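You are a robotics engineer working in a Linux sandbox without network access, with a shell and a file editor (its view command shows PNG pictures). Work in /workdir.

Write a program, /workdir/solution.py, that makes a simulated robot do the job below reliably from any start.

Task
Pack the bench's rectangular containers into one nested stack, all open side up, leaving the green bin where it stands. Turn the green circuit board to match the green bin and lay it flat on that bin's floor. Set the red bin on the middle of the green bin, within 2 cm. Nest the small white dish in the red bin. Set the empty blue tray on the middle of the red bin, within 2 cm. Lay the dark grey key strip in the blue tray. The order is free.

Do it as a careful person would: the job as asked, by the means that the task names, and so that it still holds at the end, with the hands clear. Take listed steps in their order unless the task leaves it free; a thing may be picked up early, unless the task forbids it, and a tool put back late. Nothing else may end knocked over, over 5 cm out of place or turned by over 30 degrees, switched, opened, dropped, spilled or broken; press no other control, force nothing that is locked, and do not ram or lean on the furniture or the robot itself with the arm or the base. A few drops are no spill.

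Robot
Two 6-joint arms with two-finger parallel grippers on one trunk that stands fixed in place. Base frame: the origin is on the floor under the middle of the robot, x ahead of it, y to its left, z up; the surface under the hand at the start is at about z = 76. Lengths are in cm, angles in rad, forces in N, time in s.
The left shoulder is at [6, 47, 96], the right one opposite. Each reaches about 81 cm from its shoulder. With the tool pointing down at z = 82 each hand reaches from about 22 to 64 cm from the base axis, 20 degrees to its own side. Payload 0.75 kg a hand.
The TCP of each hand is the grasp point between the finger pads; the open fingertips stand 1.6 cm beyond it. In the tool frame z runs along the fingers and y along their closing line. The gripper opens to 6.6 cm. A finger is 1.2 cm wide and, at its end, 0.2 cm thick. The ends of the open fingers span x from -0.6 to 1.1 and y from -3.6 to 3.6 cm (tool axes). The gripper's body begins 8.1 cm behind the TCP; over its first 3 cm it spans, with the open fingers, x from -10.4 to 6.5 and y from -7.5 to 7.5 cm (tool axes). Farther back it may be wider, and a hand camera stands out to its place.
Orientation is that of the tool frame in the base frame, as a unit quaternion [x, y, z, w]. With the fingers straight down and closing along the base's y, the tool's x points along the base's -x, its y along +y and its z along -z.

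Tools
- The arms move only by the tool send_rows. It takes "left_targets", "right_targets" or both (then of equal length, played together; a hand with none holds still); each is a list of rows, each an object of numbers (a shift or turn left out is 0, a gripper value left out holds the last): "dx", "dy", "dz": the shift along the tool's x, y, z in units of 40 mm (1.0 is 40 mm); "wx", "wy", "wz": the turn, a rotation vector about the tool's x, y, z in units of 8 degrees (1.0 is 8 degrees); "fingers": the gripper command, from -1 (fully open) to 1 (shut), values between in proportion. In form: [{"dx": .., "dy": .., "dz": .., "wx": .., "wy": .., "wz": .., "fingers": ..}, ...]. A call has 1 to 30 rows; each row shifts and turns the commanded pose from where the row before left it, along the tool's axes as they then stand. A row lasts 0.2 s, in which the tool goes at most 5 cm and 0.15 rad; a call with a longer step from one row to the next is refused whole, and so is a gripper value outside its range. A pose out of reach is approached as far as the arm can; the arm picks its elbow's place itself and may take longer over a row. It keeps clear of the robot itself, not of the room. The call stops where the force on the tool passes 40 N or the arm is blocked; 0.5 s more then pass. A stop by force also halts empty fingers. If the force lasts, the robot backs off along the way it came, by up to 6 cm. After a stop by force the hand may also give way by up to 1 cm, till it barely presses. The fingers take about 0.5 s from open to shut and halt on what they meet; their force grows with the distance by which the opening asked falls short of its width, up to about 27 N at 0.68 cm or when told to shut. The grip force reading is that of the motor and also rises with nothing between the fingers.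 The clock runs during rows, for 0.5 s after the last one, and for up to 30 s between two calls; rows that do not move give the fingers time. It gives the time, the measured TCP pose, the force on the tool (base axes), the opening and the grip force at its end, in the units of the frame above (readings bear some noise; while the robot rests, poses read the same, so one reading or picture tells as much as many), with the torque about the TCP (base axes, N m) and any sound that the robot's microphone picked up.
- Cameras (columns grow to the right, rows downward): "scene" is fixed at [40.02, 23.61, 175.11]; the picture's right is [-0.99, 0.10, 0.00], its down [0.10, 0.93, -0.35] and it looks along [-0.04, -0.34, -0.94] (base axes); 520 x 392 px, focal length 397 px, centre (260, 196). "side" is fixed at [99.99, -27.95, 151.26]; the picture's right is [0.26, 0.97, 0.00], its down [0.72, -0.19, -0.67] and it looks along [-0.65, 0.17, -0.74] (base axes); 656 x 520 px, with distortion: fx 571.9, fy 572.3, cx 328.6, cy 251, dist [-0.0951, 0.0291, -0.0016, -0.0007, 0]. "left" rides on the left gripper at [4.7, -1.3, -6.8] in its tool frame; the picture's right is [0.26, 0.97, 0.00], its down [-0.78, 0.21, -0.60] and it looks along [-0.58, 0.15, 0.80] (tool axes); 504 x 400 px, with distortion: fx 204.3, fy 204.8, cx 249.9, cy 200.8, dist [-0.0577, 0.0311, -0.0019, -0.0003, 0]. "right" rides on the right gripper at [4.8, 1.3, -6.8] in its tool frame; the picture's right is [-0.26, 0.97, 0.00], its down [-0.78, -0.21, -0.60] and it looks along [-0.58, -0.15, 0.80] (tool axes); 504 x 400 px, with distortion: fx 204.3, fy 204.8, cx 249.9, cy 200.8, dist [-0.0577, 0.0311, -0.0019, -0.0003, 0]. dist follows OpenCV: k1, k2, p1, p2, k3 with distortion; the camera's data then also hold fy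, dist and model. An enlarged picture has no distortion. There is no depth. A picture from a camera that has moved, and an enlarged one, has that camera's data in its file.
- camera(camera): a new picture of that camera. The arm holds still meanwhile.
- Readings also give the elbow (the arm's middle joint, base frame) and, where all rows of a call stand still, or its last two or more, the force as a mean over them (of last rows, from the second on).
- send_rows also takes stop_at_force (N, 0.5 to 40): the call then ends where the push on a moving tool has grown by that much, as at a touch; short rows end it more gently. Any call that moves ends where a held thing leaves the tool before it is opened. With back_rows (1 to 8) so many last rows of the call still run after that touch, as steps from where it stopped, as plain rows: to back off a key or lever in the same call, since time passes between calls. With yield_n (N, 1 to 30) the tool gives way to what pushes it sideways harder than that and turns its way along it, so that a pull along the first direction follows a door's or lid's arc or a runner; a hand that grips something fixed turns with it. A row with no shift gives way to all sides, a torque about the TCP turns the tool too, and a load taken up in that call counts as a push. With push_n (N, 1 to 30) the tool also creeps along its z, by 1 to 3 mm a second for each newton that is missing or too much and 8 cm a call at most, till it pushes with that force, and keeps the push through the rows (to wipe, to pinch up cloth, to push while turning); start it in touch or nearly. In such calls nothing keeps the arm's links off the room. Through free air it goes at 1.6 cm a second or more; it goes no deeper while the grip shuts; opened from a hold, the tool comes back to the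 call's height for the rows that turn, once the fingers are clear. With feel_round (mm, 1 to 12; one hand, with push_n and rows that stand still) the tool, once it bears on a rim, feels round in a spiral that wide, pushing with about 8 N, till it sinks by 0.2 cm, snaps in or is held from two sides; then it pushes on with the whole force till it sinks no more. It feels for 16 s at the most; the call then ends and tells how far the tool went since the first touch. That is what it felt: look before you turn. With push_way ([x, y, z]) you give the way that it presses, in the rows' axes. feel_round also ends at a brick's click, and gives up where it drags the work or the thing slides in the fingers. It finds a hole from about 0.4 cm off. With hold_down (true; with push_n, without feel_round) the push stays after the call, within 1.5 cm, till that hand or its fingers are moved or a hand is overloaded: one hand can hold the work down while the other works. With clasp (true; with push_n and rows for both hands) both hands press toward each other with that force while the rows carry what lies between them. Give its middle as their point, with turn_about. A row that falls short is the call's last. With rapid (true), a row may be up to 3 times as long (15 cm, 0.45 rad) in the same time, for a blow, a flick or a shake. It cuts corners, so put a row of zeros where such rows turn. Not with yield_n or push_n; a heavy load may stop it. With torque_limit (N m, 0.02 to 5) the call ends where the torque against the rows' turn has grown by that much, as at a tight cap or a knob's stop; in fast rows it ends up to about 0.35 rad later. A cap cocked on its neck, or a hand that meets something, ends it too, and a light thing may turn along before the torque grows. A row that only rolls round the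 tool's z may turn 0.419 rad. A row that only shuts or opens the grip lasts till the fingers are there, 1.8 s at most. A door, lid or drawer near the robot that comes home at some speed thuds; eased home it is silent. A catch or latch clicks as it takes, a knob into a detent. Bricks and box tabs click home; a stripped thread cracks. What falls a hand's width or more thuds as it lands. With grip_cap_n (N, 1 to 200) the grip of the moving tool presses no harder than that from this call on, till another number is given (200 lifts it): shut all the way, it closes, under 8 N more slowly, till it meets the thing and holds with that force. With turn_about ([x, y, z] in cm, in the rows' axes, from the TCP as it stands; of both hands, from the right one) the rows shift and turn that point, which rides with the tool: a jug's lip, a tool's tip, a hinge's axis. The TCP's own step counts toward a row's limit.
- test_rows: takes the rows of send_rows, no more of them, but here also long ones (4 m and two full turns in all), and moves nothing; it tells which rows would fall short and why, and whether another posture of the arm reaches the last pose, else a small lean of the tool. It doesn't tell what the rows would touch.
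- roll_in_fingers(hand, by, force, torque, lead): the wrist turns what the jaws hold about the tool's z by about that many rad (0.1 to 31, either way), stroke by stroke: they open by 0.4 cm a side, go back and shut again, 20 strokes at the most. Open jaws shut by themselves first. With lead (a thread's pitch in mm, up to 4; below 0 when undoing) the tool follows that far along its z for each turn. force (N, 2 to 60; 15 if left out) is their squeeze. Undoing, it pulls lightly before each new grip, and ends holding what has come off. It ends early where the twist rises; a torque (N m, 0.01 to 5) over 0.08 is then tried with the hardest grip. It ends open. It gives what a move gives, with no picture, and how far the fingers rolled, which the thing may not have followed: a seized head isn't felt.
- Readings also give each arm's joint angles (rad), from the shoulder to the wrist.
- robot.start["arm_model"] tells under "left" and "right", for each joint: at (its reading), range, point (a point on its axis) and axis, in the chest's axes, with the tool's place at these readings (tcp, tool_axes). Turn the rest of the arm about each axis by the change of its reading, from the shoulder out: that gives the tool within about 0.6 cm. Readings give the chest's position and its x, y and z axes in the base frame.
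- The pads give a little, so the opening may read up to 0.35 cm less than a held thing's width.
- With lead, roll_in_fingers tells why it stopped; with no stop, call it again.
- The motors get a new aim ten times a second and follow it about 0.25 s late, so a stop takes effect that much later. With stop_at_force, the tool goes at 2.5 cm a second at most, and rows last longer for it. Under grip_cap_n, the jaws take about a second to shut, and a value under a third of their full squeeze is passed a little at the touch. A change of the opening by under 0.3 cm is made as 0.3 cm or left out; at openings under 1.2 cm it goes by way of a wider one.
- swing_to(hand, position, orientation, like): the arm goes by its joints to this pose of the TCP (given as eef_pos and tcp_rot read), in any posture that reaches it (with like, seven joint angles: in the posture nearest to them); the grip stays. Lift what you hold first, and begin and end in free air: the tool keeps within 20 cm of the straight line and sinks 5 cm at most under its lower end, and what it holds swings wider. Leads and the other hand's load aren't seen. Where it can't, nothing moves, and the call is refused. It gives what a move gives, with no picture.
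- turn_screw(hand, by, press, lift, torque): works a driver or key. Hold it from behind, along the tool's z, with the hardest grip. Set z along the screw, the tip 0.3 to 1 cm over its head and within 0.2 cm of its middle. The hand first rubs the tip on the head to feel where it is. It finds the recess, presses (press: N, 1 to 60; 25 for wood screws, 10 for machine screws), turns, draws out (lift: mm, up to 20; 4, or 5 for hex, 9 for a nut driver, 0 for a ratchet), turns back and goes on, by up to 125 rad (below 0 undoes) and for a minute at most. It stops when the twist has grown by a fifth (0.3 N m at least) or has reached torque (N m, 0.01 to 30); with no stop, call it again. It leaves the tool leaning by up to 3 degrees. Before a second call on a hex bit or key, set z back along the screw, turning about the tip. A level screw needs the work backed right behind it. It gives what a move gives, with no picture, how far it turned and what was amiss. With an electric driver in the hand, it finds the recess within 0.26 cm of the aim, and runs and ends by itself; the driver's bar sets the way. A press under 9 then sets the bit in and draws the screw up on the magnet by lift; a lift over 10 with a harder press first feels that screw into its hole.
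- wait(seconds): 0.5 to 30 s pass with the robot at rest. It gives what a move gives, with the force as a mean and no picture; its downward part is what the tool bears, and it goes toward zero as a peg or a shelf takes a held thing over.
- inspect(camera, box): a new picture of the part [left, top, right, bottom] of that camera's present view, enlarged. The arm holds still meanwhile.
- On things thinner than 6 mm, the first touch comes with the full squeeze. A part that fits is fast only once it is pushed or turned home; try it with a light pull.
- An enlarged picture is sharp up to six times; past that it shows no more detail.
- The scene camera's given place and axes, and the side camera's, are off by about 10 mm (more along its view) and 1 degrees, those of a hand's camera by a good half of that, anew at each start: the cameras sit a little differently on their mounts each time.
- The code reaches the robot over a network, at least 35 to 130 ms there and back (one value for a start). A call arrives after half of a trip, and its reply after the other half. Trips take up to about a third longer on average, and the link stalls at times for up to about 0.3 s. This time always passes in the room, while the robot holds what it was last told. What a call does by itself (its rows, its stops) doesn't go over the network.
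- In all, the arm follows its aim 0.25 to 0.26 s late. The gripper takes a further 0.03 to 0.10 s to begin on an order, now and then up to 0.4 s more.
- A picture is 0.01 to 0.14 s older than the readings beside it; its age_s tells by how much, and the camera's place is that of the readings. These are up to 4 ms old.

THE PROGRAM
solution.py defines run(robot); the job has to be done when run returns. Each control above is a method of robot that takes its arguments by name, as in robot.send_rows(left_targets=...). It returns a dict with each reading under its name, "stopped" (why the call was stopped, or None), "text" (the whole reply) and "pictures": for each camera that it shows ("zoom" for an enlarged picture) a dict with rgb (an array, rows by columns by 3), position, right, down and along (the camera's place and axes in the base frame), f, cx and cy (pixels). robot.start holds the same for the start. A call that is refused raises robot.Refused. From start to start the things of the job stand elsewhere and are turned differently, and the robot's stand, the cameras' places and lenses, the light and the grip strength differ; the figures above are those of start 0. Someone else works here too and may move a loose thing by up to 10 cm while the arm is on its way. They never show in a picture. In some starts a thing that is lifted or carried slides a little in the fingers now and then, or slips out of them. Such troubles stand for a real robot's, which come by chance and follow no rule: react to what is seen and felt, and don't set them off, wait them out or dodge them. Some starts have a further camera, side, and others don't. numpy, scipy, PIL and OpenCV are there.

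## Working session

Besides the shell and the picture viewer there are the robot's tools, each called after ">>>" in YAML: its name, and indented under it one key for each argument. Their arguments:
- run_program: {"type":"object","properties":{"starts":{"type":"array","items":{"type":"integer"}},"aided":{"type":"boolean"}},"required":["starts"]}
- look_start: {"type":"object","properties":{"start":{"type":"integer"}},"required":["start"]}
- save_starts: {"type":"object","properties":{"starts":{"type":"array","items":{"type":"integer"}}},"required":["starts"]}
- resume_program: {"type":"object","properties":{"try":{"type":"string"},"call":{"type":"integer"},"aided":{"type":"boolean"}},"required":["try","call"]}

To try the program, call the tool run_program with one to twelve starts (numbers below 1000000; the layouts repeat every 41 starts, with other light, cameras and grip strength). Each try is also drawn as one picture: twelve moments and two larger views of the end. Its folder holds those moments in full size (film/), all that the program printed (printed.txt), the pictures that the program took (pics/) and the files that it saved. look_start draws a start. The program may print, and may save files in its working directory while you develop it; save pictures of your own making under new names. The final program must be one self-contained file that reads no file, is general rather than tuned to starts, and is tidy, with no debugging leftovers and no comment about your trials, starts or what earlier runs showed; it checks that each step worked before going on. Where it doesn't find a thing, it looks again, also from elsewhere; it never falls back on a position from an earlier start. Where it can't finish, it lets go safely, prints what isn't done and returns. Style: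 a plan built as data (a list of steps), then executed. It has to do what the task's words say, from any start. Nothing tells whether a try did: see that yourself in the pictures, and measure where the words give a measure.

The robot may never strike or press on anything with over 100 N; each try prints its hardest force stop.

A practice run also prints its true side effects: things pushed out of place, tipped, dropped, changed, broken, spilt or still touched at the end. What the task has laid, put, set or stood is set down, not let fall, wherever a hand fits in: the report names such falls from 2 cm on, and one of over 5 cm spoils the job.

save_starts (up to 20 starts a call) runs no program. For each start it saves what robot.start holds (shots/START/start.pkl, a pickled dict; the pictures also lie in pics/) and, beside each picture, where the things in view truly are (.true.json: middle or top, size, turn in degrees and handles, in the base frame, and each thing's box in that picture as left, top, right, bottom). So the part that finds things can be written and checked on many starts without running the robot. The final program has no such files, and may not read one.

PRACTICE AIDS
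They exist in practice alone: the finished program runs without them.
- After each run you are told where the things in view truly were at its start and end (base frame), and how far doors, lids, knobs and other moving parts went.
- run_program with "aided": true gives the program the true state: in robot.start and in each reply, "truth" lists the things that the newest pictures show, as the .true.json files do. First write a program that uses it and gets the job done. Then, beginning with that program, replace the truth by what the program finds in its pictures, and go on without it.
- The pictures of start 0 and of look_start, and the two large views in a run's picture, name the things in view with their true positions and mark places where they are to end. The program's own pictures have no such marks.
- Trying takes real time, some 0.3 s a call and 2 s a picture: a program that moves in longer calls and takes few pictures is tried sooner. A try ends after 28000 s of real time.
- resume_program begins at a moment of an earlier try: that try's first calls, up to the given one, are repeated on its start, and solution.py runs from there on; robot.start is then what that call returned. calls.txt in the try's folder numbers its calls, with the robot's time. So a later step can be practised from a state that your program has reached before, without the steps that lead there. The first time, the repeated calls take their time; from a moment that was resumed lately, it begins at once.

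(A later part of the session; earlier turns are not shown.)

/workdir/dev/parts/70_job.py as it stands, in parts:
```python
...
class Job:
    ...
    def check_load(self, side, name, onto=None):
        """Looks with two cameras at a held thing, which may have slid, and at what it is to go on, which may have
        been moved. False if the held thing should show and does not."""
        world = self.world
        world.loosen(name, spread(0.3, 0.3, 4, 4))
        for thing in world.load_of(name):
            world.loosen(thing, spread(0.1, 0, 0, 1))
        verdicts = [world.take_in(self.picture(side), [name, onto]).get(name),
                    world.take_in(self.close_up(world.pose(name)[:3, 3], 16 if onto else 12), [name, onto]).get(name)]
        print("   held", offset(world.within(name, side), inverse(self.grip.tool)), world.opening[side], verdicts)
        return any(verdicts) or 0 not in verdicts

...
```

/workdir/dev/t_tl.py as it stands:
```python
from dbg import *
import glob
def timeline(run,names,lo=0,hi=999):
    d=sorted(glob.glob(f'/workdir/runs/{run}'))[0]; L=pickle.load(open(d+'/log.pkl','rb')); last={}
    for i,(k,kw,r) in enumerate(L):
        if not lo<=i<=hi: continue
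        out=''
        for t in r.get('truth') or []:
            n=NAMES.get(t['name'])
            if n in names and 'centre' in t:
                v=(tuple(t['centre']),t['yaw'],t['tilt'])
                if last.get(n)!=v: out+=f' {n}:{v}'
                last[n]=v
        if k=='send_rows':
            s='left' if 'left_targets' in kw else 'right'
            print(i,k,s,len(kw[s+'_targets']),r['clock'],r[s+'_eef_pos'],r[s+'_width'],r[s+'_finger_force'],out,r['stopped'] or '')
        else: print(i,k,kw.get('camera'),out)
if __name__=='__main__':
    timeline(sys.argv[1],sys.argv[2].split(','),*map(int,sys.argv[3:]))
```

>>> run_program:
  starts: [6,8,12,13,15,16,17,18,19,20]
  aided: true

```text
start 6: the program ran to its end; ended at 364 s after 184 calls; force stops 0; side effects: none; picture: runs/013_start6/film.png
truly, at the start (base frame, cm): circuit board middle [43.3, 19.6, 75.8], turned -10.0 degrees; green tested bin top [55.9, -21.3, 76.2], turned 104.0 degrees; red reject bin middle [54.2, -37.1, 79.0], turned -90.0 degrees; green tested bin middle [55.9, -21.3, 79.0], turned 104.0 degrees; screw dish middle [36.3, -36.1, 76.9], turned -56.0 degrees; red reject bin top [54.2, -37.1, 76.2], turned -90.0 degrees; key strip tray middle [52.8, -3.6, 77.1], turned -92.0 degrees; silicone key strip middle [39.8, -22.8, 76.4], turned 100.0 degrees; key strip tray top [52.8, -3.6, 76.2], turned -92.0 degrees; lot card middle [36.6, -5.0, 76.1], turned -90.0 degrees; panel housing middle [36.9, -59.9, 77.5], turned -90.0 degrees; panel housing middle [43.9, -59.9, 77.5], turned -90.0 degrees; panel housing middle [51.0, -60.2, 77.5], turned -90.0 degrees; inspection stamp middle [40.0, 38.5, 79.2], turned 0.0 degrees
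truly, at the end (base frame, cm): circuit board middle [56.1, -21.3, 76.9], turned -166.0 degrees; green tested bin top [55.9, -21.3, 76.2], turned 104.0 degrees; red reject bin middle [55.8, -21.5, 85.0], turned -85.0 degrees; green tested bin middle [55.9, -21.3, 79.0], turned 104.0 degrees; screw dish middle [55.5, -21.6, 83.3], turned 5.0 degrees; red reject bin top [55.8, -21.5, 82.2], turned -85.0 degrees; key strip tray middle [55.7, -21.4, 89.1], turned -102.0 degrees; silicone key strip middle [55.7, -21.6, 88.8], turned -180.0 degrees; key strip tray top [55.7, -21.4, 88.2], turned -102.0 degrees; inspection stamp middle [40.0, 38.5, 79.2], turned 0.0 degrees; panel housing middle [36.9, -59.9, 77.5], turned -90.0 degrees; panel housing middle [43.9, -59.9, 77.5], turned -90.0 degrees; ink pad middle [53.5, 39.2, 76.1], turned -90.0 degrees; panel housing middle [51.0, -60.2, 77.5], turned -90.0 degrees; screwdriver bit middle [41.6, -82.8, 77.1], turned to -0.0 degrees (shut 0.0, open 360.0); torque ring middle [44.9, -82.8, 77.1], turned to -0.0 degrees (shut -90.0, open 90.0)
truly, parts that move: screwdriver bit turns from 0 (shut) to 360 (open) degrees: -0 at the start, -0 to -0 on the way, -0 at the end; torque ring turns from -90 (shut) to 90 (open) degrees: -0 at the start, -0 to -0 on the way, -0 at the end; tester lid turns from 0 (shut) to 100 (open) degrees: -0 at the start, -0 to -0 on the way, -0 at the end; tester power switch turns from -12 (shut) to 12 (open) degrees: -12 at the start, -12 to -12 on the way, -12 at the end; test button slides from 0 (shut) to 4 (open) mm: -0 at the start, -0 to -0 on the way, -0 at the end
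While putting the circuit board in the green bin: the circuit board is not seen where it was.

start 8: the program ran to its end; ended at 363 s after 182 calls; force stops 0; side effects: none; picture: runs/013_start8/film.png
truly, at the start (base frame, cm): circuit board middle [48.7, 11.2, 75.8], turned -167.0 degrees; green tested bin top [51.7, -21.0, 76.2], turned -85.0 degrees; red reject bin middle [55.0, -36.2, 79.0], turned -90.0 degrees; green tested bin middle [51.7, -21.0, 79.0], turned -85.0 degrees; screw dish middle [34.9, -33.5, 76.9], turned -82.0 degrees; red reject bin top [55.0, -36.2, 76.2], turned -90.0 degrees; key strip tray middle [53.6, -4.7, 77.1], turned -92.0 degrees; silicone key strip middle [32.5, -20.6, 76.4], turned 94.0 degrees; key strip tray top [53.6, -4.7, 76.2], turned -92.0 degrees; lot card middle [36.6, -5.0, 76.1], turned -90.0 degrees; panel housing middle [36.9, -59.9, 77.5], turned -90.0 degrees; panel housing middle [43.9, -59.9, 77.5], turned -90.0 degrees; panel housing middle [51.0, -60.2, 77.5], turned -90.0 degrees
truly, at the end (base frame, cm): circuit board middle [52.1, -21.1, 76.9], turned -175.0 degrees; green tested bin top [51.7, -21.0, 76.2], turned -85.0 degrees; red reject bin middle [51.8, -20.9, 85.0], turned -94.0 degrees; green tested bin middle [51.7, -21.0, 79.0], turned -85.0 degrees; screw dish middle [51.7, -21.0, 83.3], turned -4.0 degrees; red reject bin top [51.8, -20.9, 82.2], turned -94.0 degrees; key strip tray middle [51.7, -21.0, 89.1], turned -111.0 degrees; silicone key strip middle [51.6, -22.1, 88.8], turned -21.0 degrees; key strip tray top [51.7, -21.0, 88.2], turned -111.0 degrees; inspection stamp middle [40.0, 38.5, 79.2], turned 0.0 degrees; panel housing middle [36.9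, -59.9, 77.5], turned -90.0 degrees; panel housing middle [43.9, -59.9, 77.5], turned -90.0 degrees; ink pad middle [53.5, 39.2, 76.1], turned -90.0 degrees; panel housing middle [51.0, -60.2, 77.5], turned -90.0 degrees; screwdriver bit middle [41.6, -82.8, 77.1], turned to -0.0 degrees (shut 0.0, open 360.0); torque ring middle [44.9, -82.8, 77.1], turned to -0.0 degrees (shut -90.0, open 90.0)
truly, parts that move: screwdriver bit turns from 0 (shut) to 360 (open) degrees: -0 at the start, -0 to -0 on the way, -0 at the end; torque ring turns from -90 (shut) to 90 (open) degrees: -0 at the start, -0 to -0 on the way, -0 at the end; tester lid turns from 0 (shut) to 100 (open) degrees: -0 at the start, -0 to -0 on the way, -0 at the end; tester power switch turns from -12 (shut) to 12 (open) degrees: -12 at the start, -12 to -12 on the way, -12 at the end; test button slides from 0 (shut) to 4 (open) mm: -0 at the start, -0 to -0 on the way, -0 at the end
clean

start 12: the program ran to its end; ended at 323 s after 167 calls; force stops 0; side effects: none; picture: runs/013_start12/film.png
truly, at the start (base frame, cm): circuit board middle [35.9, 13.3, 75.8], turned -133.0 degrees; green tested bin top [48.0, -27.0, 76.2], turned -90.0 degrees; red reject bin middle [50.9, -40.3, 79.0], turned -90.0 degrees; green tested bin middle [48.0, -27.0, 79.0], turned -90.0 degrees; screw dish middle [33.2, -42.2, 76.9], turned -125.0 degrees; red reject bin top [50.9, -40.3, 76.2], turned -90.0 degrees; key strip tray middle [51.8, -11.1, 77.1], turned -92.0 degrees; silicone key strip middle [31.3, -25.6, 76.4], turned 121.0 degrees; key strip tray top [51.8, -11.1, 76.2], turned -92.0 degrees; inspection stamp middle [35.0, 33.5, 79.2], turned 0.0 degrees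; panel housing middle [31.9, -64.9, 77.5], turned -90.0 degrees; ink pad middle [48.5, 34.2, 76.1], turned -90.0 degrees; panel housing middle [38.9, -64.9, 77.5], turned -90.0 degrees; tester mains plug middle [64.5, 38.8, 81.9], turned 0.0 degrees; panel housing middle [46.0, -65.2, 77.5], turned -90.0 degrees; supply mains plug middle [74.5, 38.8, 81.9], turned 0.0 degrees
truly, at the end (base frame, cm): circuit board middle [48.5, -26.9, 76.9], turned -180.0 degrees; green tested bin top [48.0, -27.0, 76.2], turned -90.0 degrees; red reject bin middle [48.1, -26.9, 85.0], turned -81.0 degrees; green tested bin middle [48.0, -27.0, 79.0], turned -90.0 degrees; screw dish middle [48.0, -27.1, 83.3], turned -171.0 degrees; red reject bin top [48.1, -26.9, 82.2], turned -81.0 degrees; key strip tray middle [48.0, -26.9, 89.1], turned -98.0 degrees; silicone key strip middle [47.8, -28.2, 88.8], turned 171.0 degrees; key strip tray top [48.0, -26.9, 88.2], turned -98.0 degrees; inspection stamp middle [35.0, 33.5, 79.2], turned 0.0 degrees; panel housing middle [31.9, -64.9, 77.5], turned -90.0 degrees; panel housing middle [38.9, -64.9, 77.5], turned -90.0 degrees; ink pad middle [48.5, 34.2, 76.1], turned -90.0 degrees; panel housing middle [46.0, -65.2, 77.5], turned -90.0 degrees; tester mains plug middle [64.5, 38.8, 81.9], turned 0.0 degrees; screw shaker plate middle [54.6, -75.0, 77.0], turned -90.0 degrees
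truly, parts that move: screwdriver bit turns from 0 (shut) to 360 (open) degrees: -0 at the start, -0 to -0 on the way, -0 at the end; tester lid turns from 0 (shut) to 100 (open) degrees: -0 at the start, -0 to -0 on the way, -0 at the end; test button slides from 0 (shut) to 4 (open) mm: -0 at the start, -0 to -0 on the way, -0 at the end; tester power switch turns from -12 (shut) to 12 (open) degrees: -12 at the start, -12 to -12 on the way, -12 at the end
clean

start 13: the program ran to its end; ended at 431 s after 211 calls; force stops 0; side effects: none; picture: runs/013_start13/film.png
truly, at the start (base frame, cm): circuit board middle [47.1, 5.4, 75.8], turned 47.0 degrees; green tested bin top [50.3, -23.1, 76.2], turned 87.0 degrees; red reject bin middle [50.7, -43.1, 79.0], turned -90.0 degrees; green tested bin middle [50.3, -23.1, 79.0], turned 87.0 degrees; screw dish middle [34.9, -43.8, 76.9], turned -64.0 degrees; red reject bin top [50.7, -43.1, 76.2], turned -90.0 degrees; key strip tray middle [50.1, -10.2, 77.1], turned -92.0 degrees; silicone key strip middle [27.7, -36.0, 76.4], turned 90.0 degrees; key strip tray top [50.1, -10.2, 76.2], turned -92.0 degrees; lot card middle [31.6, -10.0, 76.1], turned -90.0 degrees; panel housing middle [31.9, -64.9, 77.5], turned -90.0 degrees; inspection stamp middle [35.0, 33.5, 79.2], turned 0.0 degrees; panel housing middle [38.9, -64.9, 77.5], turned -90.0 degrees; panel housing middle [46.0, -65.2, 77.5], turned -90.0 degrees
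truly, at the end (base frame, cm): circuit board middle [50.9, -23.1, 76.9], turned 174.0 degrees; green tested bin top [50.3, -23.1, 76.2], turned 87.0 degrees; red reject bin middle [50.4, -23.1, 85.0], turned -84.0 degrees; green tested bin middle [50.3, -23.1, 79.0], turned 87.0 degrees; screw dish middle [50.6, -23.2, 83.3], turned 6.0 degrees; red reject bin top [50.4, -23.1, 82.2], turned -84.0 degrees; key strip tray middle [50.5, -23.2, 89.1], turned -67.0 degrees; silicone key strip middle [50.3, -22.6, 88.8], turned -157.0 degrees; key strip tray top [50.5, -23.2, 88.2], turned -67.0 degrees; inspection stamp middle [35.0, 33.5, 79.2], turned 0.0 degrees; panel housing middle [31.9, -64.9, 77.5], turned -90.0 degrees; panel housing middle [38.9, -64.9, 77.5], turned -90.0 degrees; ink pad middle [48.5, 34.2, 76.1], turned -90.0 degrees; panel housing middle [46.0, -65.2, 77.5], turned -90.0 degrees; tester mains plug middle [64.5, 38.8, 81.9], turned 0.0 degrees; screwdriver bit middle [36.6, -87.8, 77.1], turned to -0.0 degrees (shut 0.0, open 360.0)
truly, parts that move: screwdriver bit turns from 0 (shut) to 360 (open) degrees: -0 at the start, -0 to -0 on the way, -0 at the end; tester lid turns from 0 (shut) to 100 (open) degrees: -0 at the start, -0 to -0 on the way, -0 at the end; test button slides from 0 (shut) to 4 (open) mm: -0 at the start, -0 to -0 on the way, -0 at the end; tester power switch turns from -12 (shut) to 12 (open) degrees: -12 at the start, -12 to -12 on the way, -12 at the end
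While putting the circuit board in the green bin: the circuit board does not stay put in the fingers.

start 15: the program ran to its end; ended at 339 s after 180 calls; force stops 0; side effects: none; picture: runs/013_start15/film.png
truly, at the start (base frame, cm): circuit board middle [58.1, 17.4, 75.8], turned 139.0 degrees; green tested bin top [58.0, -17.0, 76.2], turned -90.0 degrees; red reject bin middle [58.9, -33.3, 79.0], turned -90.0 degrees; green tested bin middle [58.0, -17.0, 79.0], turned -90.0 degrees; screw dish middle [39.9, -30.2, 76.9], turned -179.0 degrees; red reject bin top [58.9, -33.3, 76.2], turned -90.0 degrees; key strip tray middle [54.1, -4.1, 77.1], turned -92.0 degrees; silicone key strip middle [42.7, -17.9, 76.4], turned 58.0 degrees; key strip tray top [54.1, -4.1, 76.2], turned -92.0 degrees; panel housing middle [41.9, -54.9, 77.5], turned -90.0 degrees; lot card middle [41.6, 0.0, 76.1], turned -90.0 degrees; panel housing middle [48.9, -54.9, 77.5], turned -90.0 degrees; panel housing middle [56.0, -55.2, 77.5], turned -90.0 degrees
truly, at the end (base frame, cm): circuit board middle [58.3, -18.1, 76.9], turned -180.0 degrees; green tested bin top [58.0, -17.0, 76.2], turned -90.0 degrees; red reject bin middle [58.0, -17.0, 85.0], turned -98.0 degrees; green tested bin middle [58.0, -17.0, 79.0], turned -90.0 degrees; screw dish middle [57.8, -17.2, 83.3], turned 171.0 degrees; red reject bin top [58.0, -17.0, 82.2], turned -98.0 degrees; key strip tray middle [58.1, -17.1, 89.1], turned -115.0 degrees; silicone key strip middle [58.1, -17.2, 88.8], turned -3.0 degrees; key strip tray top [58.1, -17.1, 88.2], turned -115.0 degrees; inspection stamp middle [45.0, 43.5, 79.2], turned 0.0 degrees; panel housing middle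 [41.9, -54.9, 77.5], turned -90.0 degrees; panel housing middle [48.9, -54.9, 77.5], turned -90.0 degrees; ink pad middle [58.5, 44.2, 76.1], turned -90.0 degrees; screwdriver bit middle [46.6, -77.8, 77.1], turned to -0.0 degrees (shut 0.0, open 360.0); panel housing middle [56.0, -55.2, 77.5], turned -90.0 degrees; torque ring middle [49.9, -77.8, 77.1], turned to -0.0 degrees (shut -90.0, open 90.0)
truly, parts that move: screwdriver bit turns from 0 (shut) to 360 (open) degrees: -0 at the start, -0 to -0 on the way, -0 at the end; torque ring turns from -90 (shut) to 90 (open) degrees: -0 at the start, -0 to -0 on the way, -0 at the end; tester lid turns from 0 (shut) to 100 (open) degrees: -0 at the start, -0 to -0 on the way, -0 at the end; tester power switch turns from -12 (shut) to 12 (open) degrees: -12 at the start, -12 to -12 on the way, -12 at the end; test button slides from 0 (shut) to 4 (open) mm: -0 at the start, -0 to -0 on the way, -0 at the end
[22] STOP stopped in row 5 (left hand): the held thing left the tool; the commanded pose is now the measured o; While putting the circuit board in the green bin: the left arm did not finish its move: stopped in row 5 (left

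start 16: the program ran to its end; ended at 370 s after 209 calls; force stops 1, the hardest at 41 N; side effects: none; picture: runs/013_start16/film.png
truly, at the start (base frame, cm): circuit board middle [57.8, 18.5, 75.8], turned 41.0 degrees; green tested bin top [54.6, -27.9, 76.2], turned 100.0 degrees; red reject bin middle [56.9, -44.5, 79.0], turned -90.0 degrees; green tested bin middle [54.6, -27.9, 79.0], turned 100.0 degrees; screw dish middle [40.1, -43.6, 76.9], turned 73.0 degrees; red reject bin top [56.9, -44.5, 76.2], turned -90.0 degrees; key strip tray middle [60.1, -11.9, 77.1], turned -92.0 degrees; silicone key strip middle [39.8, -25.1, 76.4], turned 73.0 degrees; key strip tray top [60.1, -11.9, 76.2], turned -92.0 degrees; inspection stamp middle [45.0, 33.5, 79.2], turned 0.0 degrees; ink pad middle [58.5, 34.2, 76.1], turned -90.0 degrees; panel housing middle [41.9, -64.9, 77.5], turned -90.0 degrees; panel housing middle [48.9, -64.9, 77.5], turned -90.0 degrees; tester mains plug middle [74.5, 38.8, 81.9], turned 0.0 degrees; lot card middle [41.6, -10.0, 76.1], turned -90.0 degrees; panel housing middle [56.0, -65.2, 77.5], turned -90.0 degrees
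truly, at the end (base frame, cm): circuit board middle [55.1, -27.8, 76.9], turned -172.0 degrees; green tested bin top [54.7, -27.9, 76.2], turned 101.0 degrees; red reject bin middle [55.0, -27.7, 85.0], turned -71.0 degrees; green tested bin middle [54.7, -27.9, 79.0], turned 101.0 degrees; screw dish middle [54.7, -25.7, 83.3], turned 22.0 degrees; red reject bin top [55.0, -27.7, 82.2], turned -71.0 degrees; key strip tray middle [55.2, -27.6, 89.1], turned -87.0 degrees; silicone key strip middle [55.7, -28.4, 88.8], turned -178.0 degrees; key strip tray top [55.2, -27.6, 88.2], turned -87.0 degrees; inspection stamp middle [45.0, 33.5, 79.2], turned 0.0 degrees; panel housing middle [41.9, -64.9, 77.5], turned -90.0 degrees; panel housing middle [48.9, -64.9, 77.5], turned -90.0 degrees; ink pad middle [58.5, 34.2, 76.1], turned -90.0 degrees; panel housing middle [56.0, -65.2, 77.5], turned -90.0 degrees
truly, parts that move: tester lid turns from 0 (shut) to 100 (open) degrees: -0 at the start, -0 to -0 on the way, -0 at the end; tester power switch turns from -12 (shut) to 12 (open) degrees: -12 at the start, -12 to -12 on the way, -12 at the end; test button slides from 0 (shut) to 4 (open) mm: -0 at the start, -0 to -0 on the way, -0 at the end; counter reset button slides from 0 (shut) to 4 (open) mm: -0 at the start, -0 to -0 on the way, -0 at the end
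[145] STOP stopped in row 6 (right hand): the force on the tool passed its limit at 41 N (the readings are fro; While putting the red bin on the green bin: the right arm did not finish its move: stopped in row 6 (right han

start 17: the program ran to its end; ended at 344 s after 177 calls; force stops 0; side effects: none; picture: runs/013_start17/film.png
truly, at the start (base frame, cm): circuit board middle [48.2, 11.2, 75.8], turned -70.0 degrees; green tested bin top [45.8, -25.0, 76.2], turned 85.0 degrees; red reject bin middle [49.3, -44.7, 79.0], turned -90.0 degrees; green tested bin middle [45.8, -25.0, 79.0], turned 85.0 degrees; screw dish middle [30.9, -44.6, 76.9], turned -160.0 degrees; red reject bin top [49.3, -44.7, 76.2], turned -90.0 degrees; key strip tray middle [52.4, -9.2, 77.1], turned -92.0 degrees; silicone key strip middle [29.5, -26.0, 76.4], turned 58.0 degrees; key strip tray top [52.4, -9.2, 76.2], turned -92.0 degrees; lot card middle [31.6, -10.0, 76.1], turned -90.0 degrees; panel housing middle [31.9, -64.9, 77.5], turned -90.0 degrees; panel housing middle [38.9, -64.9, 77.5], turned -90.0 degrees; panel housing middle [46.0, -65.2, 77.5], turned -90.0 degrees; inspection stamp middle [35.0, 33.5, 79.2], turned 0.0 degrees
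truly, at the end (base frame, cm): circuit board middle [45.5, -23.9, 76.9], turned -9.0 degrees; green tested bin top [45.8, -25.0, 76.2], turned 85.0 degrees; red reject bin middle [45.8, -25.0, 85.0], turned -86.0 degrees; green tested bin middle [45.8, -25.0, 79.0], turned 85.0 degrees; screw dish middle [45.8, -25.0, 83.3], turned -177.0 degrees; red reject bin top [45.8, -25.0, 82.2], turned -86.0 degrees; key strip tray middle [45.9, -25.0, 89.1], turned -104.0 degrees; silicone key strip middle [45.5, -26.4, 88.8], turned 165.0 degrees; key strip tray top [45.9, -25.0, 88.2], turned -104.0 degrees; inspection stamp middle [35.0, 33.5, 79.2], turned 0.0 degrees; panel housing middle [31.9, -64.9, 77.5], turned -90.0 degrees; panel housing middle [38.9, -64.9, 77.5], turned -90.0 degrees; ink pad middle [48.5, 34.2, 76.1], turned -90.0 degrees; panel housing middle [46.0, -65.2, 77.5], turned -90.0 degrees; tester mains plug middle [64.5, 38.8, 81.9], turned 0.0 degrees; screwdriver bit middle [36.6, -87.8, 77.1], turned to -0.0 degrees (shut 0.0, open 360.0)
truly, parts that move: screwdriver bit turns from 0 (shut) to 360 (open) degrees: -0 at the start, -0 to -0 on the way, -0 at the end; tester lid turns from 0 (shut) to 100 (open) degrees: -0 at the start, -0 to -0 on the way, -0 at the end; tester power switch turns from -12 (shut) to 12 (open) degrees: -12 at the start, -12 to -12 on the way, -12 at the end; test button slides from 0 (shut) to 4 (open) mm: -0 at the start, -0 to -0 on the way, -0 at the end; spring test pins slides from 0 (shut) to 2 (open) mm: -0 at the start, -0 to -0 on the way, -0 at the end
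While putting the circuit board in the green bin: the circuit board is not seen where it was.

start 18: the program ran to its end; ended at 694 s after 263 calls; force stops 0; side effects: none; picture: runs/013_start18/film.png
truly, at the start (base frame, cm): circuit board middle [57.3, 11.5, 75.8], turned 146.0 degrees; green tested bin top [55.7, -21.1, 76.2], turned -99.0 degrees; red reject bin middle [52.8, -36.2, 79.0], turned -90.0 degrees; green tested bin middle [55.7, -21.1, 79.0], turned -99.0 degrees; screw dish middle [36.0, -33.9, 76.9], turned 127.0 degrees; red reject bin top [52.8, -36.2, 76.2], turned -90.0 degrees; key strip tray middle [53.5, -6.8, 77.1], turned -92.0 degrees; silicone key strip middle [38.5, -19.0, 76.4], turned -119.0 degrees; key strip tray top [53.5, -6.8, 76.2], turned -92.0 degrees; inspection stamp middle [40.0, 38.5, 79.2], turned 0.0 degrees; ink pad middle [53.5, 39.2, 76.1], turned -90.0 degrees; lot card middle [36.6, -5.0, 76.1], turned -90.0 degrees; tester mains plug middle [69.5, 43.8, 81.9], turned 0.0 degrees; panel housing middle [36.9, -59.9, 77.5], turned -90.0 degrees; panel housing middle [43.9, -59.9, 77.5], turned -90.0 degrees; panel housing middle [51.0, -60.2, 77.5], turned -90.0 degrees
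truly, at the end (base frame, cm): circuit board middle [54.5, -19.8, 76.9], turned -179.0 degrees; green tested bin top [55.7, -21.1, 76.2], turned -99.0 degrees; red reject bin middle [52.9, -36.2, 79.0], turned -90.0 degrees; green tested bin middle [55.7, -21.1, 79.0], turned -99.0 degrees; screw dish middle [52.9, -36.3, 77.3], turned 180.0 degrees; red reject bin top [52.9, -36.2, 76.2], turned -90.0 degrees; key strip tray middle [53.5, -6.8, 77.1], turned -92.0 degrees; silicone key strip middle [53.6, -8.0, 76.8], turned -169.0 degrees; key strip tray top [53.5, -6.8, 76.2], turned -92.0 degrees; inspection stamp middle [40.0, 38.5, 79.2], turned 0.0 degrees; panel housing middle [36.9, -59.9, 77.5], turned -90.0 degrees; panel housing middle [43.9, -59.9, 77.5], turned -90.0 degrees; ink pad middle [53.5, 39.2, 76.1], turned -90.0 degrees; panel housing middle [51.0, -60.2, 77.5], turned -90.0 degrees; screwdriver bit middle [41.6, -82.8, 77.1], turned to -0.0 degrees (shut 0.0, open 360.0); torque ring middle [44.9, -82.8, 77.1], turned to -0.0 degrees (shut -90.0, open 90.0)
truly, parts that move: screwdriver bit turns from 0 (shut) to 360 (open) degrees: -0 at the start, -0 to -0 on the way, -0 at the end; torque ring turns from -90 (shut) to 90 (open) degrees: -0 at the start, -0 to -0 on the way, -0 at the end; tester lid turns from 0 (shut) to 100 (open) degrees: -0 at the start, -0 to -0 on the way, -0 at the end; test button slides from 0 (shut) to 4 (open) mm: -0 at the start, -0 to -0 on the way, -0 at the end; tester power switch turns from -12 (shut) to 12 (open) degrees: -12 at the start, -12 to -12 on the way, -12 at the end; screwdriver trigger turns from 0 (shut) to 9 (open) degrees: -0 at the start, -0 to -0 on the way, -0 at the end
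[52] STOP stopped in row 5 (right hand): the held thing left the tool; the commanded pose is now the measured ; While putting the circuit board in the green bin: the right arm did not finish its move: stopped in row 5 (rig; While putting the white dish in the red bin: the white dish does not stay put in the fingers.; While putting the red bin on the green bin: there is no way to carry the red bin on.; [248] STOP stopped in row 8 (right hand): the held thing left the tool; the commanded pose is now the measured; While putting the circuit board in the green bin: the right arm did not finish its move: stopped in row 8 (rig; NOT done: the circuit board in the green bin; NOT done: the red bin on

start 19: the program ran to its end; ended at 305 s after 163 calls; force stops 0; side effects: none; picture: runs/013_start19/film.png
truly, at the start (base frame, cm): circuit board middle [40.5, 13.3, 75.8], turned 152.0 degrees; green tested bin top [48.4, -28.7, 76.2], turned 82.0 degrees; red reject bin middle [50.2, -44.0, 79.0], turned -90.0 degrees; green tested bin middle [48.4, -28.7, 79.0], turned 82.0 degrees; screw dish middle [34.4, -45.3, 76.9], turned -73.0 degrees; red reject bin top [50.2, -44.0, 76.2], turned -90.0 degrees; key strip tray middle [51.3, -7.7, 77.1], turned -92.0 degrees; silicone key strip middle [31.3, -30.1, 76.4], turned -29.0 degrees; key strip tray top [51.3, -7.7, 76.2], turned -92.0 degrees; inspection stamp middle [35.0, 33.5, 79.2], turned 0.0 degrees; ink pad middle [48.5, 34.2, 76.1], turned -90.0 degrees; tester mains plug middle [64.5, 38.8, 81.9], turned 0.0 degrees; lot card middle [31.6, -10.0, 76.1], turned -90.0 degrees; panel housing middle [31.9, -64.9, 77.5], turned -90.0 degrees; panel housing middle [38.9, -64.9, 77.5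], turned -90.0 degrees; supply mains plug middle [74.5, 38.8, 81.9], turned 0.0 degrees
truly, at the end (base frame, cm): circuit board middle [48.8, -28.8, 76.9], turned 169.0 degrees; green tested bin top [48.4, -28.7, 76.2], turned 82.0 degrees; red reject bin middle [48.6, -28.5, 85.0], turned -90.0 degrees; green tested bin middle [48.4, -28.7, 79.0], turned 82.0 degrees; screw dish middle [48.6, -28.6, 83.3], turned 0.0 degrees; red reject bin top [48.6, -28.5, 82.2], turned -90.0 degrees; key strip tray middle [48.5, -28.7, 89.1], turned -106.0 degrees; silicone key strip middle [48.1, -30.0, 88.8], turned 163.0 degrees; key strip tray top [48.5, -28.7, 88.2], turned -106.0 degrees; inspection stamp middle [35.0, 33.5, 79.2], turned 0.0 degrees; panel housing middle [31.9, -64.9, 77.5], turned -90.0 degrees; panel housing middle [38.9, -64.9, 77.5], turned -90.0 degrees; ink pad middle [48.5, 34.2, 76.1], turned -90.0 degrees; panel housing middle [46.0, -65.2, 77.5], turned -90.0 degrees; tester mains plug middle [64.5, 38.8, 81.9], turned 0.0 degrees; screwdriver bit middle [36.6, -87.8, 77.1], turned to -0.0 degrees (shut 0.0, open 360.0)
truly, parts that move: screwdriver bit turns from 0 (shut) to 360 (open) degrees: -0 at the start, -0 to -0 on the way, -0 at the end; tester lid turns from 0 (shut) to 100 (open) degrees: -0 at the start, -0 to -0 on the way, -0 at the end; tester power switch turns from -12 (shut) to 12 (open) degrees: -12 at the start, -12 to -12 on the way, -12 at the end; test button slides from 0 (shut) to 4 (open) mm: -0 at the start, -0 to -0 on the way, -0 at the end
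clean

start 20: the program ran to its end; ended at 411 s after 219 calls; force stops 0; side effects: none; picture: runs/013_start20/film.png
truly, at the start (base frame, cm): circuit board middle [50.3, 24.1, 75.8], turned 112.0 degrees; green tested bin top [58.6, -16.6, 76.2], turned 86.0 degrees; red reject bin middle [59.1, -29.9, 79.0], turned -90.0 degrees; green tested bin middle [58.6, -16.6, 79.0], turned 86.0 degrees; screw dish middle [41.3, -30.2, 76.9], turned 19.0 degrees; red reject bin top [59.1, -29.9, 76.2], turned -90.0 degrees; key strip tray middle [56.8, -0.9, 77.1], turned -92.0 degrees; silicone key strip middle [41.9, -19.9, 76.4], turned 145.0 degrees; key strip tray top [56.8, -0.9, 76.2], turned -92.0 degrees; lot card middle [41.6, 0.0, 76.1], turned -90.0 degrees; panel housing middle [41.9, -54.9, 77.5], turned -90.0 degrees; panel housing middle [48.9, -54.9, 77.5], turned -90.0 degrees; panel housing middle [56.0, -55.2, 77.5], turned -90.0 degrees
truly, at the end (base frame, cm): circuit board middle [59.3, -15.7, 76.9], turned 177.0 degrees; green tested bin top [58.6, -16.6, 76.2], turned 86.0 degrees; red reject bin middle [58.6, -16.5, 85.0], turned -84.0 degrees; green tested bin middle [58.6, -16.6, 79.0], turned 86.0 degrees; screw dish middle [58.5, -16.6, 83.3], turned 5.0 degrees; red reject bin top [58.6, -16.5, 82.2], turned -84.0 degrees; key strip tray middle [58.5, -16.6, 89.1], turned -102.0 degrees; silicone key strip middle [58.7, -16.2, 88.8], turned -179.0 degrees; key strip tray top [58.5, -16.6, 88.2], turned -102.0 degrees; inspection stamp middle [45.0, 43.5, 79.2], turned 0.0 degrees; panel housing middle [41.9, -54.9, 77.5], turned -90.0 degrees; panel housing middle [48.9, -54.9, 77.5], turned -90.0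 degrees; screwdriver bit middle [46.6, -77.8, 77.1], turned to -0.0 degrees (shut 0.0, open 360.0); ink pad middle [58.5, 44.2, 76.1], turned -90.0 degrees; panel housing middle [56.0, -55.2, 77.5], turned -90.0 degrees; torque ring middle [49.9, -77.8, 77.1], turned to -0.0 degrees (shut -90.0, open 90.0)
truly, parts that move: screwdriver bit turns from 0 (shut) to 360 (open) degrees: -0 at the start, -0 to -0 on the way, -0 at the end; torque ring turns from -90 (shut) to 90 (open) degrees: -0 at the start, -0 to -0 on the way, -0 at the end; tester lid turns from 0 (shut) to 100 (open) degrees: -0 at the start, -0 to -0 on the way, -0 at the end; tester power switch turns from -12 (shut) to 12 (open) degrees: -12 at the start, -12 to -12 on the way, -12 at the end; test button slides from 0 (shut) to 4 (open) mm: -0 at the start, -0 to -0 on the way, -0 at the end
[23] STOP stopped in row 7 (left hand): the held thing left the tool; the commanded pose is now the measured o; While putting the circuit board in the green bin: the left arm did not finish its move: stopped in row 7 (left; While putting the key strip in the blue tray: there is no way to carry the key strip on.
```

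```bash
cd /workdir; awk '/^\[4[0-9]\]/{f=1} f' runs/013_start18/debug.txt | grep -v "^   down\|^   at" | cut -c1-330 | head -42; cd dev;  python t_tl.py 013_start18 "circuit board" 45 100 | grep "circ\|stopp" | cut -c1-200
```

```text
[43] right: red v0.7 s0.77 m0 d0.03 | green v0.7 s0.23 m1 d0.11
[43] right: blue v1.0 s0.72 m0 d0.05 | green v0.7 s0.41 m0 d0.03 | circu v1.0 s0.43 m0 d0.02 | red v0.5 s0.56 m1 d0.05 | white v0.5 s0.65 m0 d0.01 | key v1.0 s0.76 m0 d0.00
calibrated right 7s [-0.42  0.05 -0.02  0.93  1.04 -0.59] [ 0.31 -0.23  0.13]
plan the circuit board in the green bin 2.1 right False (0, 1) [-0.   -0.14 -0.99]
[45] right: blue v1.0 s0.69 m2 d0.07 | circu v1.0 s0.49 m1 d0.08 | <circu 5r 3s M1.41 p0.49 v1.0 @37.5,-6.1,76.1 t0, M0.81 p0.12 v1.0 @37.6,-4.5,75.1 t0> | green v0.5 s0.43 m0 d0.01 | key v0.7 s0.67 m0 d0.00
[47] right: circu v0.8 s0.55 m0 d0.02 | blue v0.4 s0.43 m0 d0.03 | green v0.1 s0.47 m0 d0.03 | key v0.3 s0.49 m0 d0.01
   gripped 0.59 [0.07 0.08 0.02]
[50] right: circu v0.7 s0.57 m0 d0.14 | key v0.3 s0.43 m0 d0.02
[51] scene: blue v0.2 s0.67 m0 d0.02 | green v0.2 s0.57 m0 d0.01 | key v0.6 s0.85 m0 d0.00
   held [ 0.01  0.    0.09 -0.01 -0.01  0.  ] 0.59 [np.float64(0.5680220580932216), None]
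[52] STOP stopped in row 5 (right hand): the held thing left the tool; the commanded pose is now the measured one
While putting the circuit board in the green bin: the right arm did not finish its move: stopped in row 5 (right hand): the held thing left the tool.
[57] scene: green v1.0 s0.45 m0 d0.02 | red v1.0 s0.66 m0 d0.06 | blue v1.0 s0.75 m0 d0.02 | white v1.0 s0.50 m0 d0.02 | key v1.0 s0.85 m0 d0.00
[57] scene: <circu 8r 7s M1.34 p0.23 v1.0 @37.4,-6.0,75.5 t0, M0.99 p0.25 v1.0 @37.5,-6.5,75.5 t0>
[58] scene: <circu 1r 0s M1.56 p0.46 v1.0 @37.4,-6.1,75.7 t0, M0.96 p0.27 v1.0 @37.5,-6.5,75.5 t0> | <circu 7r 3s M1.42 p0.48 v1.0 @37.6,-5.9,76.6 t1, M1.39 p0.45 v1.0 @37.5,-6.1,76.9 t24> | RELOCATED circu
plan the circuit board in the green bin 2.4 right False (0, 0) [-0.   -0.14 -0.99]
[61] right: circu v0.9 s0.52 m1 d0.44 | <circu 5r 3s M1.47 p0.52 v0.9 @37.6,-6.0,76.0 t0, M1.01 p0.31 v0.9 @37.7,-6.5,75.8 t0>
[63] right: circu v0.6 s0.59 m1 d0.06
   gripped 0.59 [ 0.06  0.11 -0.08]
[66] right: circu v0.5 s0.60 m0 d0.18
[67] scene: blue v0.5 s0.69 m0 d0.02 | green v0.2 s0.52 m0 d0.01 | key v0.6 s0.85 m0 d0.00
   held [-0.1  -0.06  0.07  0.01  0.01  0.01] 0.59 [np.float64(0.6022314445877264), None]
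[71] right: green v0.3 s0.83 m1 d0.25 | circu v0.5 s0.79 m1 d0.15 | blue v0.2 s0.55 m0 d0.06 | key v0.9 s0.70 m0 d0.03
[72] scene: green v0.8 s0.39 m0 d0.01 | <green 4r 1s M0.85 p0.43 v0.8 @55.9,-21.6,76.0 t1, M0.47 p0.10 v0.8 @59.9,-21.0,76.0 t0> | blue v0.7 s0.66 m0 d0.04 | red v0.3 s0.69 m0 d0.01 | circu v0.4 s0.73 m2 d0.15 | key v1.0 s0.81 m0 d0.00 | white v0.2 s0.75 m0 d0.02
   held [-0.11  0.02  0.24  0.01  0.05  0.  ] 0.59 [np.float64(0.7934657886739452), np.float64(0.7326595585889573)]
[74] right: circu v0.5 s0.88 m0 d0.04 | key v0.3 s0.79 m1 d0.08
[75] scene: blue v0.8 s0.69 m0 d0.04 | green v0.7 s0.35 m0 d0.01 | <green 4r 1s M0.74 p0.40 v0.7 @55.9,-21.6,76.0 t1, M0.43 p0.12 v0.7 @60.0,-22.0,76.0 t0> | red v0.3 s0.60 m0 d0.00 | circu v0.3 s0.75 m0 d0.04 | key v1.0 s0.83 m0 d0.00
   held [-0.1  -0.01  0.22  0.    0.05 -0.  ] 0.59 [np.float64(0.883148693544131), np.float64(0.7475120316763479)]
[81] right: red v0.6 s0.70 m2 d0.16 | green v0.5 s0.66 m2 d0.08 | circu v0.9 s0.80 m1 d0.26 | white v0.6 s0.49 m0 d0.01 | blue v0.2 s0.53 m0 d0.04 | key v0.6 s0.79 m0 d0.01
[84] scene: green v1.0 s0.48 m0 d0.01 | red v1.0 s0.67 m0 d0.03 | blue v1.0 s0.73 m0 d0.01 | white v1.0 s0.50 m0 d0.01 | circu v1.0 s0.31 m0 d0.01 | key v1.0 s0.85 m0 d0.00
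plan the white dish in the red bin 0.9 right False (9, 0) [ 0.    0.14 -0.99]
[86] right: green v0.8 s0.64 m2 d0.06 | red v0.7 s0.61 m2 d0.13 | white v0.9 s0.86 m0 d0.03 | blue v0.1 s0.44 m0 d0.00 | key v0.1 s0.68 m0 d0.02
[88] right: white v0.7 s0.83 m0 d0.04 | red v0.4 s0.75 m1 d0.02 | green v0.3 s0.57 m0 d0.03
   gripped 0.18 [-0.02 -0.06 -0.18]
[91] right: white v0.4 s0.84 m0 d0.12
[92] scene: red v0.3 s0.35 m0 d0.01 | white v0.5 s0.83 m0 d0.07 | key v0.4 s0.88 m0 d0.00
   held [ 0.01 -0.04  0.16 -0.01  0.01 -0.01] 0.18 [np.float64(0.8366622530892703), np.float64(0.8344202639930797)]
[94] right: red v0.2 s0.90 m0 d0.10 | white v0.4 s0.73 m1 d0.20
[95] scene: red v0.8 s0.54 m0 d0.01 | green v0.4 s0.72 m0 d0.00 | circu v0.4 s0.55 m0 d0.02 | white v0.2 s0.14 m1 d0.11 | <white 5r 0s M1.17 p0.85 v0.3 @53.0,-35.3,85.4 t15, M1.17 p0.86 v0.3 @52.9,-36.3,84.8 t1> | RELOCATED white by [ 0.25  2.01  0.69  0.25 -0.01 -0.03] | key v0.4 s0.84 m0 d0.00
   held [-1.89 -0.15 -0.27 -0.01 -0.27  0.02] 0.17 [np.float64(0.7339512481694299), 0.42]
[97] right: red v0.4 s0.50 m0 d0.03 | <red 2r 1s M0.75 p0.52 v0.4 @53.0,-36.6,76.0 t0, M0.23 p0.00 v0.5 @56.6,-36.6,76.0 t0> | white v0.4 s0.32 m14 d1.80 | <white 5r 0s M0.65 p0.22 v0.6 @55.4,-38.9,85.6 t4, M0.63 p0.26 v0.5 @54.8,-40.6,85.6 t15>
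[98] scene: red v0.7 s0.50 m0 d0.01 | <red 2r 1s M0.48 p0.02 v0.8 @53.0,-35.2,76.1 t0, M0.39 p0.03 v0.6 @53.0,-31.7,76.0 t0> | green v0.3 s0.73 m0 d0.00 | circu v0.3 s0.58 m0 d0.01
45 camera right  circuit board:((37.4, -5.7, 76.8), 75.0, 0)
49 send_rows right 3 122.7 [39.32, -0.87, 78.26] 0.59 33.4  circuit board:((37.3, -5.8, 76.8), 74.0, 0) 
50 camera right  circuit board:((37.3, -5.8, 76.8), 75.0, 0)
52 send_rows right 29 125.4 [39.21, -0.78, 86.01] 0.0 24.9  circuit board:((37.3, -5.7, 76.8), 75.0, 0) stopped in row 5 (right hand): the held thing left the tool; the commanded pose is now the measu
64 send_rows right 4 164.9 [38.6, -0.83, 78.13] 2.59 0.3  circuit board:((37.3, -5.6, 76.8), 75.0, 0) 
65 send_rows right 3 166.3 [38.65, -0.75, 78.16] 0.59 33.3  circuit board:((37.2, -5.8, 76.8), 74.0, 0) 
68 send_rows right 30 173.5 [48.86, -13.24, 87.31] 0.59 33.2  circuit board:((44.3, -11.5, 85.8), -21.0, 3) 
69 send_rows right 30 180.1 [50.55, -20.41, 86.96] 0.59 32.9  circuit board:((55.7, -20.8, 85.4), 180.0, 3) 
70 send_rows right 5 181.7 [51.19, -20.24, 87.01] 0.59 32.5  circuit board:((56.2, -21.3, 85.4), 172.0, 3) 
72 inspect scene  circuit board:((56.2, -21.3, 85.5), 172.0, 3)
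73 send_rows right 8 185.8 [51.21, -19.85, 80.15] 0.59 33.3  circuit board:((56.2, -21.0, 78.6), 171.0, 0) 
76 send_rows right 4 189.2 [51.18, -19.83, 78.93] 0.59 33.2  circuit board:((56.2, -21.0, 77.4), 171.0, 0) 
77 send_rows right 2 190.2 [51.04, -19.91, 78.97] 0.59 33.0  circuit board:((56.0, -21.1, 77.4), 171.0, 1) 
78 send_rows right 3 191.4 [51.04, -19.86, 79.03] 1.38 0.0  circuit board:((56.0, -21.1, 76.9), 171.0, 0) 
```

```bash
cd /workdir; sed -i 's/, verdicts)$/, np.array(verdicts, float))/' dev/parts/70_job.py; awk '/^\[98\]/{f=1} f' runs/013_start18/debug.txt | grep  "^plan\|^While\|RELOC\|STOP\|held\|gripped\|NOT" | sed 's/np.float64//g' | awk '{ if (length($0)>230) { i=index($0,"RELOC"); print substr($0,1,12) " ... " substr($0,(i>150?i-150:1),230)} else print }' | head -60; cd dev;  python t_tl.py 013_start18 "circuit board,red bin" 120 270 | grep "circ\|stopp\|red" | cut -c1-170
```

```text
   held [-0.23 -0.11  0.39 -0.06 -0.27  0.12] 0.17 [(0.3243712004129952), None]
   held [-0.3  -0.03  0.34 -0.01 -0.23 -0.01] 0.17 [(0.8627847384225343), None]
[104] scene: ...  circu v0.5 s0.64 m0 d0.01 | white v0.2 s0.05 m0 d0.02 | <white 5r 0s M0.64 p0.44 v0.6 @48.5,-37.5,84.9 t26, M0.61 p0.39 v0.6 @48.5,-37.1,85.0 t18> | RELOCATED white by [-4.41 -0.82 -0.09 -0.48  0.02  0.05] | key v0.5 s0.84 m0 d0.
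   held [ 0.42  4.23  0.76  0.05  0.22 -0.07] 0.17 [(0.7150231613700381), 0.42]
While putting the white dish in the red bin: the white dish does not stay put in the fingers.
[106] right: ... t: red v0.4 s0.26 m0 d0.14 | white v0.4 s0.24 m1 d0.24 | <white 5r 0s M1.26 p0.82 v0.5 @38.9,-37.8,85.1 t10, M0.91 p0.50 v0.5 @37.6,-38.6,85.8 t10> | RELOCATED white by [ 2.73 -3.53 -0.59  0.08 -0.15 -0.09] | blue v0.2 s0.44 m0 d0
   held [ 0.17 -0.19  1.3   0.06  0.05 -0.01] 0.17 [0.42, (0.8115570824947478)]
   held [ 0.13 -0.17  1.37  0.06  0.03 -0.01] 0.17 [(0.838142610590493), (0.8462966321874397)]
   held [ 0.15 -0.2   1.34  0.06  0.04 -0.01] 0.17 [(0.8370419347039556), (0.8552841444169015)]
plan the white dish in the red bin 1.0 right False (10, 0) [ 0.  0. -1.]
   gripped 0.18 [0.24 0.02 0.17]
   held [-0.28 -0.02 -0.05 -0.01 -0.    0.  ] 0.18 [(0.8697452992517893), (0.8559083995898087)]
   held [-0.29  0.   -0.03 -0.02 -0.   -0.  ] 0.18 [(0.8579773455862717), (0.8417026567039309)]
   held [-0.26 -0.02 -0.07 -0.01  0.   -0.  ] 0.18 [(0.7229531324403741), (0.7407123178798329)]
plan the key strip in the blue tray 1.9 right False (0, 0) [ 0.28  0.   -0.96]
   gripped 1.48 [0.05 0.02 0.02]
   held [-0.06 -0.02 -0.01 -0.   -0.   -0.  ] 1.48 [(0.9162619852677273), None]
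   held [-0.08 -0.02  0.   -0.    0.   -0.  ] 1.48 [(0.8823389416671908), None]
   held [-0.08 -0.09  0.06  0.    0.02  0.01] 1.48 [(0.4452583141829658), None]
plan the red bin on the green bin 0.1 right False (0, 0) [ 0.14  0.   -0.99]
   gripped 0.21 [-0.14 -0.13  0.04]
   held [ 0.16 -0.49 -0.19  0.06  0.01 -0.01] 0.21 [None, (0.5418479238009262)]
[184] scene: ... 9,-11.1,76.0 t0, M0.32 p0.03 v0.8 @55.6,-10.6,78.2 t0> | <green 7r 2s M0.62 p0.43 v0.4 @55.5,-22.7,77.8 t26, M0.40 p0.21 v0.6 @56.8,-21.9,79.7 t22> | RELOCATED green by [-0.39 -1.26  1.74 -0.44  0.13  0.  ] | white v0.6 s0.66 m0 d
   held [ 0.05 -0.31 -0.04  0.04 -0.01 -0.01] 0.21 [None, (0.6010883021752205)]
While putting the red bin on the green bin: there is no way to carry the red bin on.
   held [ 0.17 -0.2   0.38  0.02  0.   -0.01] 0.21 [None, (0.8250322638202353)]
   held [ 0.18 -0.17  0.38  0.01  0.   -0.01] 0.21 [None, (0.5578505340097782)]
[237] right: <circu 8r 4s M1.35 p0.27 v1.0 @56.0,-21.6,77.8 t26, M1.06 p0.25 v1.0 @56.2,-21.4,77.8 t25> | <circu 7r 4s M1.39 p0.59 v0.4 @56.2,-21.2,76.6 t17, M1.32 p0.45 v0.7 @56.2,-21.5,77.1 t12> | RELOCATED circu
plan the circuit board in the green bin 12.0 right [ 39.  -22.5  76. ] (0, 0) [ 0.    0.28 -0.96]
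   gripped 0.59 [-0.18 -0.08 -0.12]
   held [ 0.04 -0.06  0.11  0.02 -0.03  0.  ] 0.59 [(0.7458298076460186), None]
[248] STOP stopped in row 8 (right hand): the held thing left the tool; the commanded pose is now the measured one
While putting the circuit board in the green bin: the right arm did not finish its move: stopped in row 8 (right hand): the held thing left the tool.
NOT done: the circuit board in the green bin
NOT done: the red bin on the green bin
NOT done: the blue tray on the red bin
120 send_rows right 8 252.0 [38.52, -37.47, 87.17] 1.27 0.1  circuit board:((56.0, -21.1, 76.9), 171.0, 0) red bin:((52.8, -36.2, 79.0), -90.0, 0) 
182 send_rows right 17 353.0 [55.84, -26.5, 88.86] 0.21 33.0  red bin:((55.7, -21.2, 87.2), -90.0, 2) 
185 send_rows right 14 360.2 [53.29, -41.49, 92.76] 0.21 32.7  red bin:((53.1, -36.1, 90.5), -91.0, 2) 
188 send_rows right 2 361.8 [52.99, -41.83, 92.8] 0.21 32.9  red bin:((52.7, -36.5, 90.4), -90.0, 0) 
189 send_rows right 12 364.9 [52.92, -41.29, 82.57] 0.21 32.9  red bin:((52.6, -36.0, 80.2), -90.0, 0) 
192 send_rows right 2 366.5 [52.88, -41.58, 82.37] 0.21 33.2  red bin:((52.6, -36.3, 80.0), -90.0, 0) 
193 send_rows right 4 367.9 [53.16, -41.53, 81.3] 0.21 32.9  red bin:((52.9, -36.2, 79.0), -90.0, 0) 
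244 send_rows right 3 615.6 [51.28, -19.65, 78.42] 1.82 0.0  circuit board:((56.1, -21.1, 76.9), 171.0, 0) 
245 send_rows right 3 617.0 [51.39, -19.56, 78.42] 0.59 33.2  circuit board:((56.4, -21.0, 77.0), 171.0, 0) 
248 send_rows right 28 620.2 [51.61, -19.4, 90.52] 0.0 24.7  circuit board:((54.5, -19.8, 76.9), -179.0, 0) stopped in row 8 (right hand): the held thing left the tool; t
```

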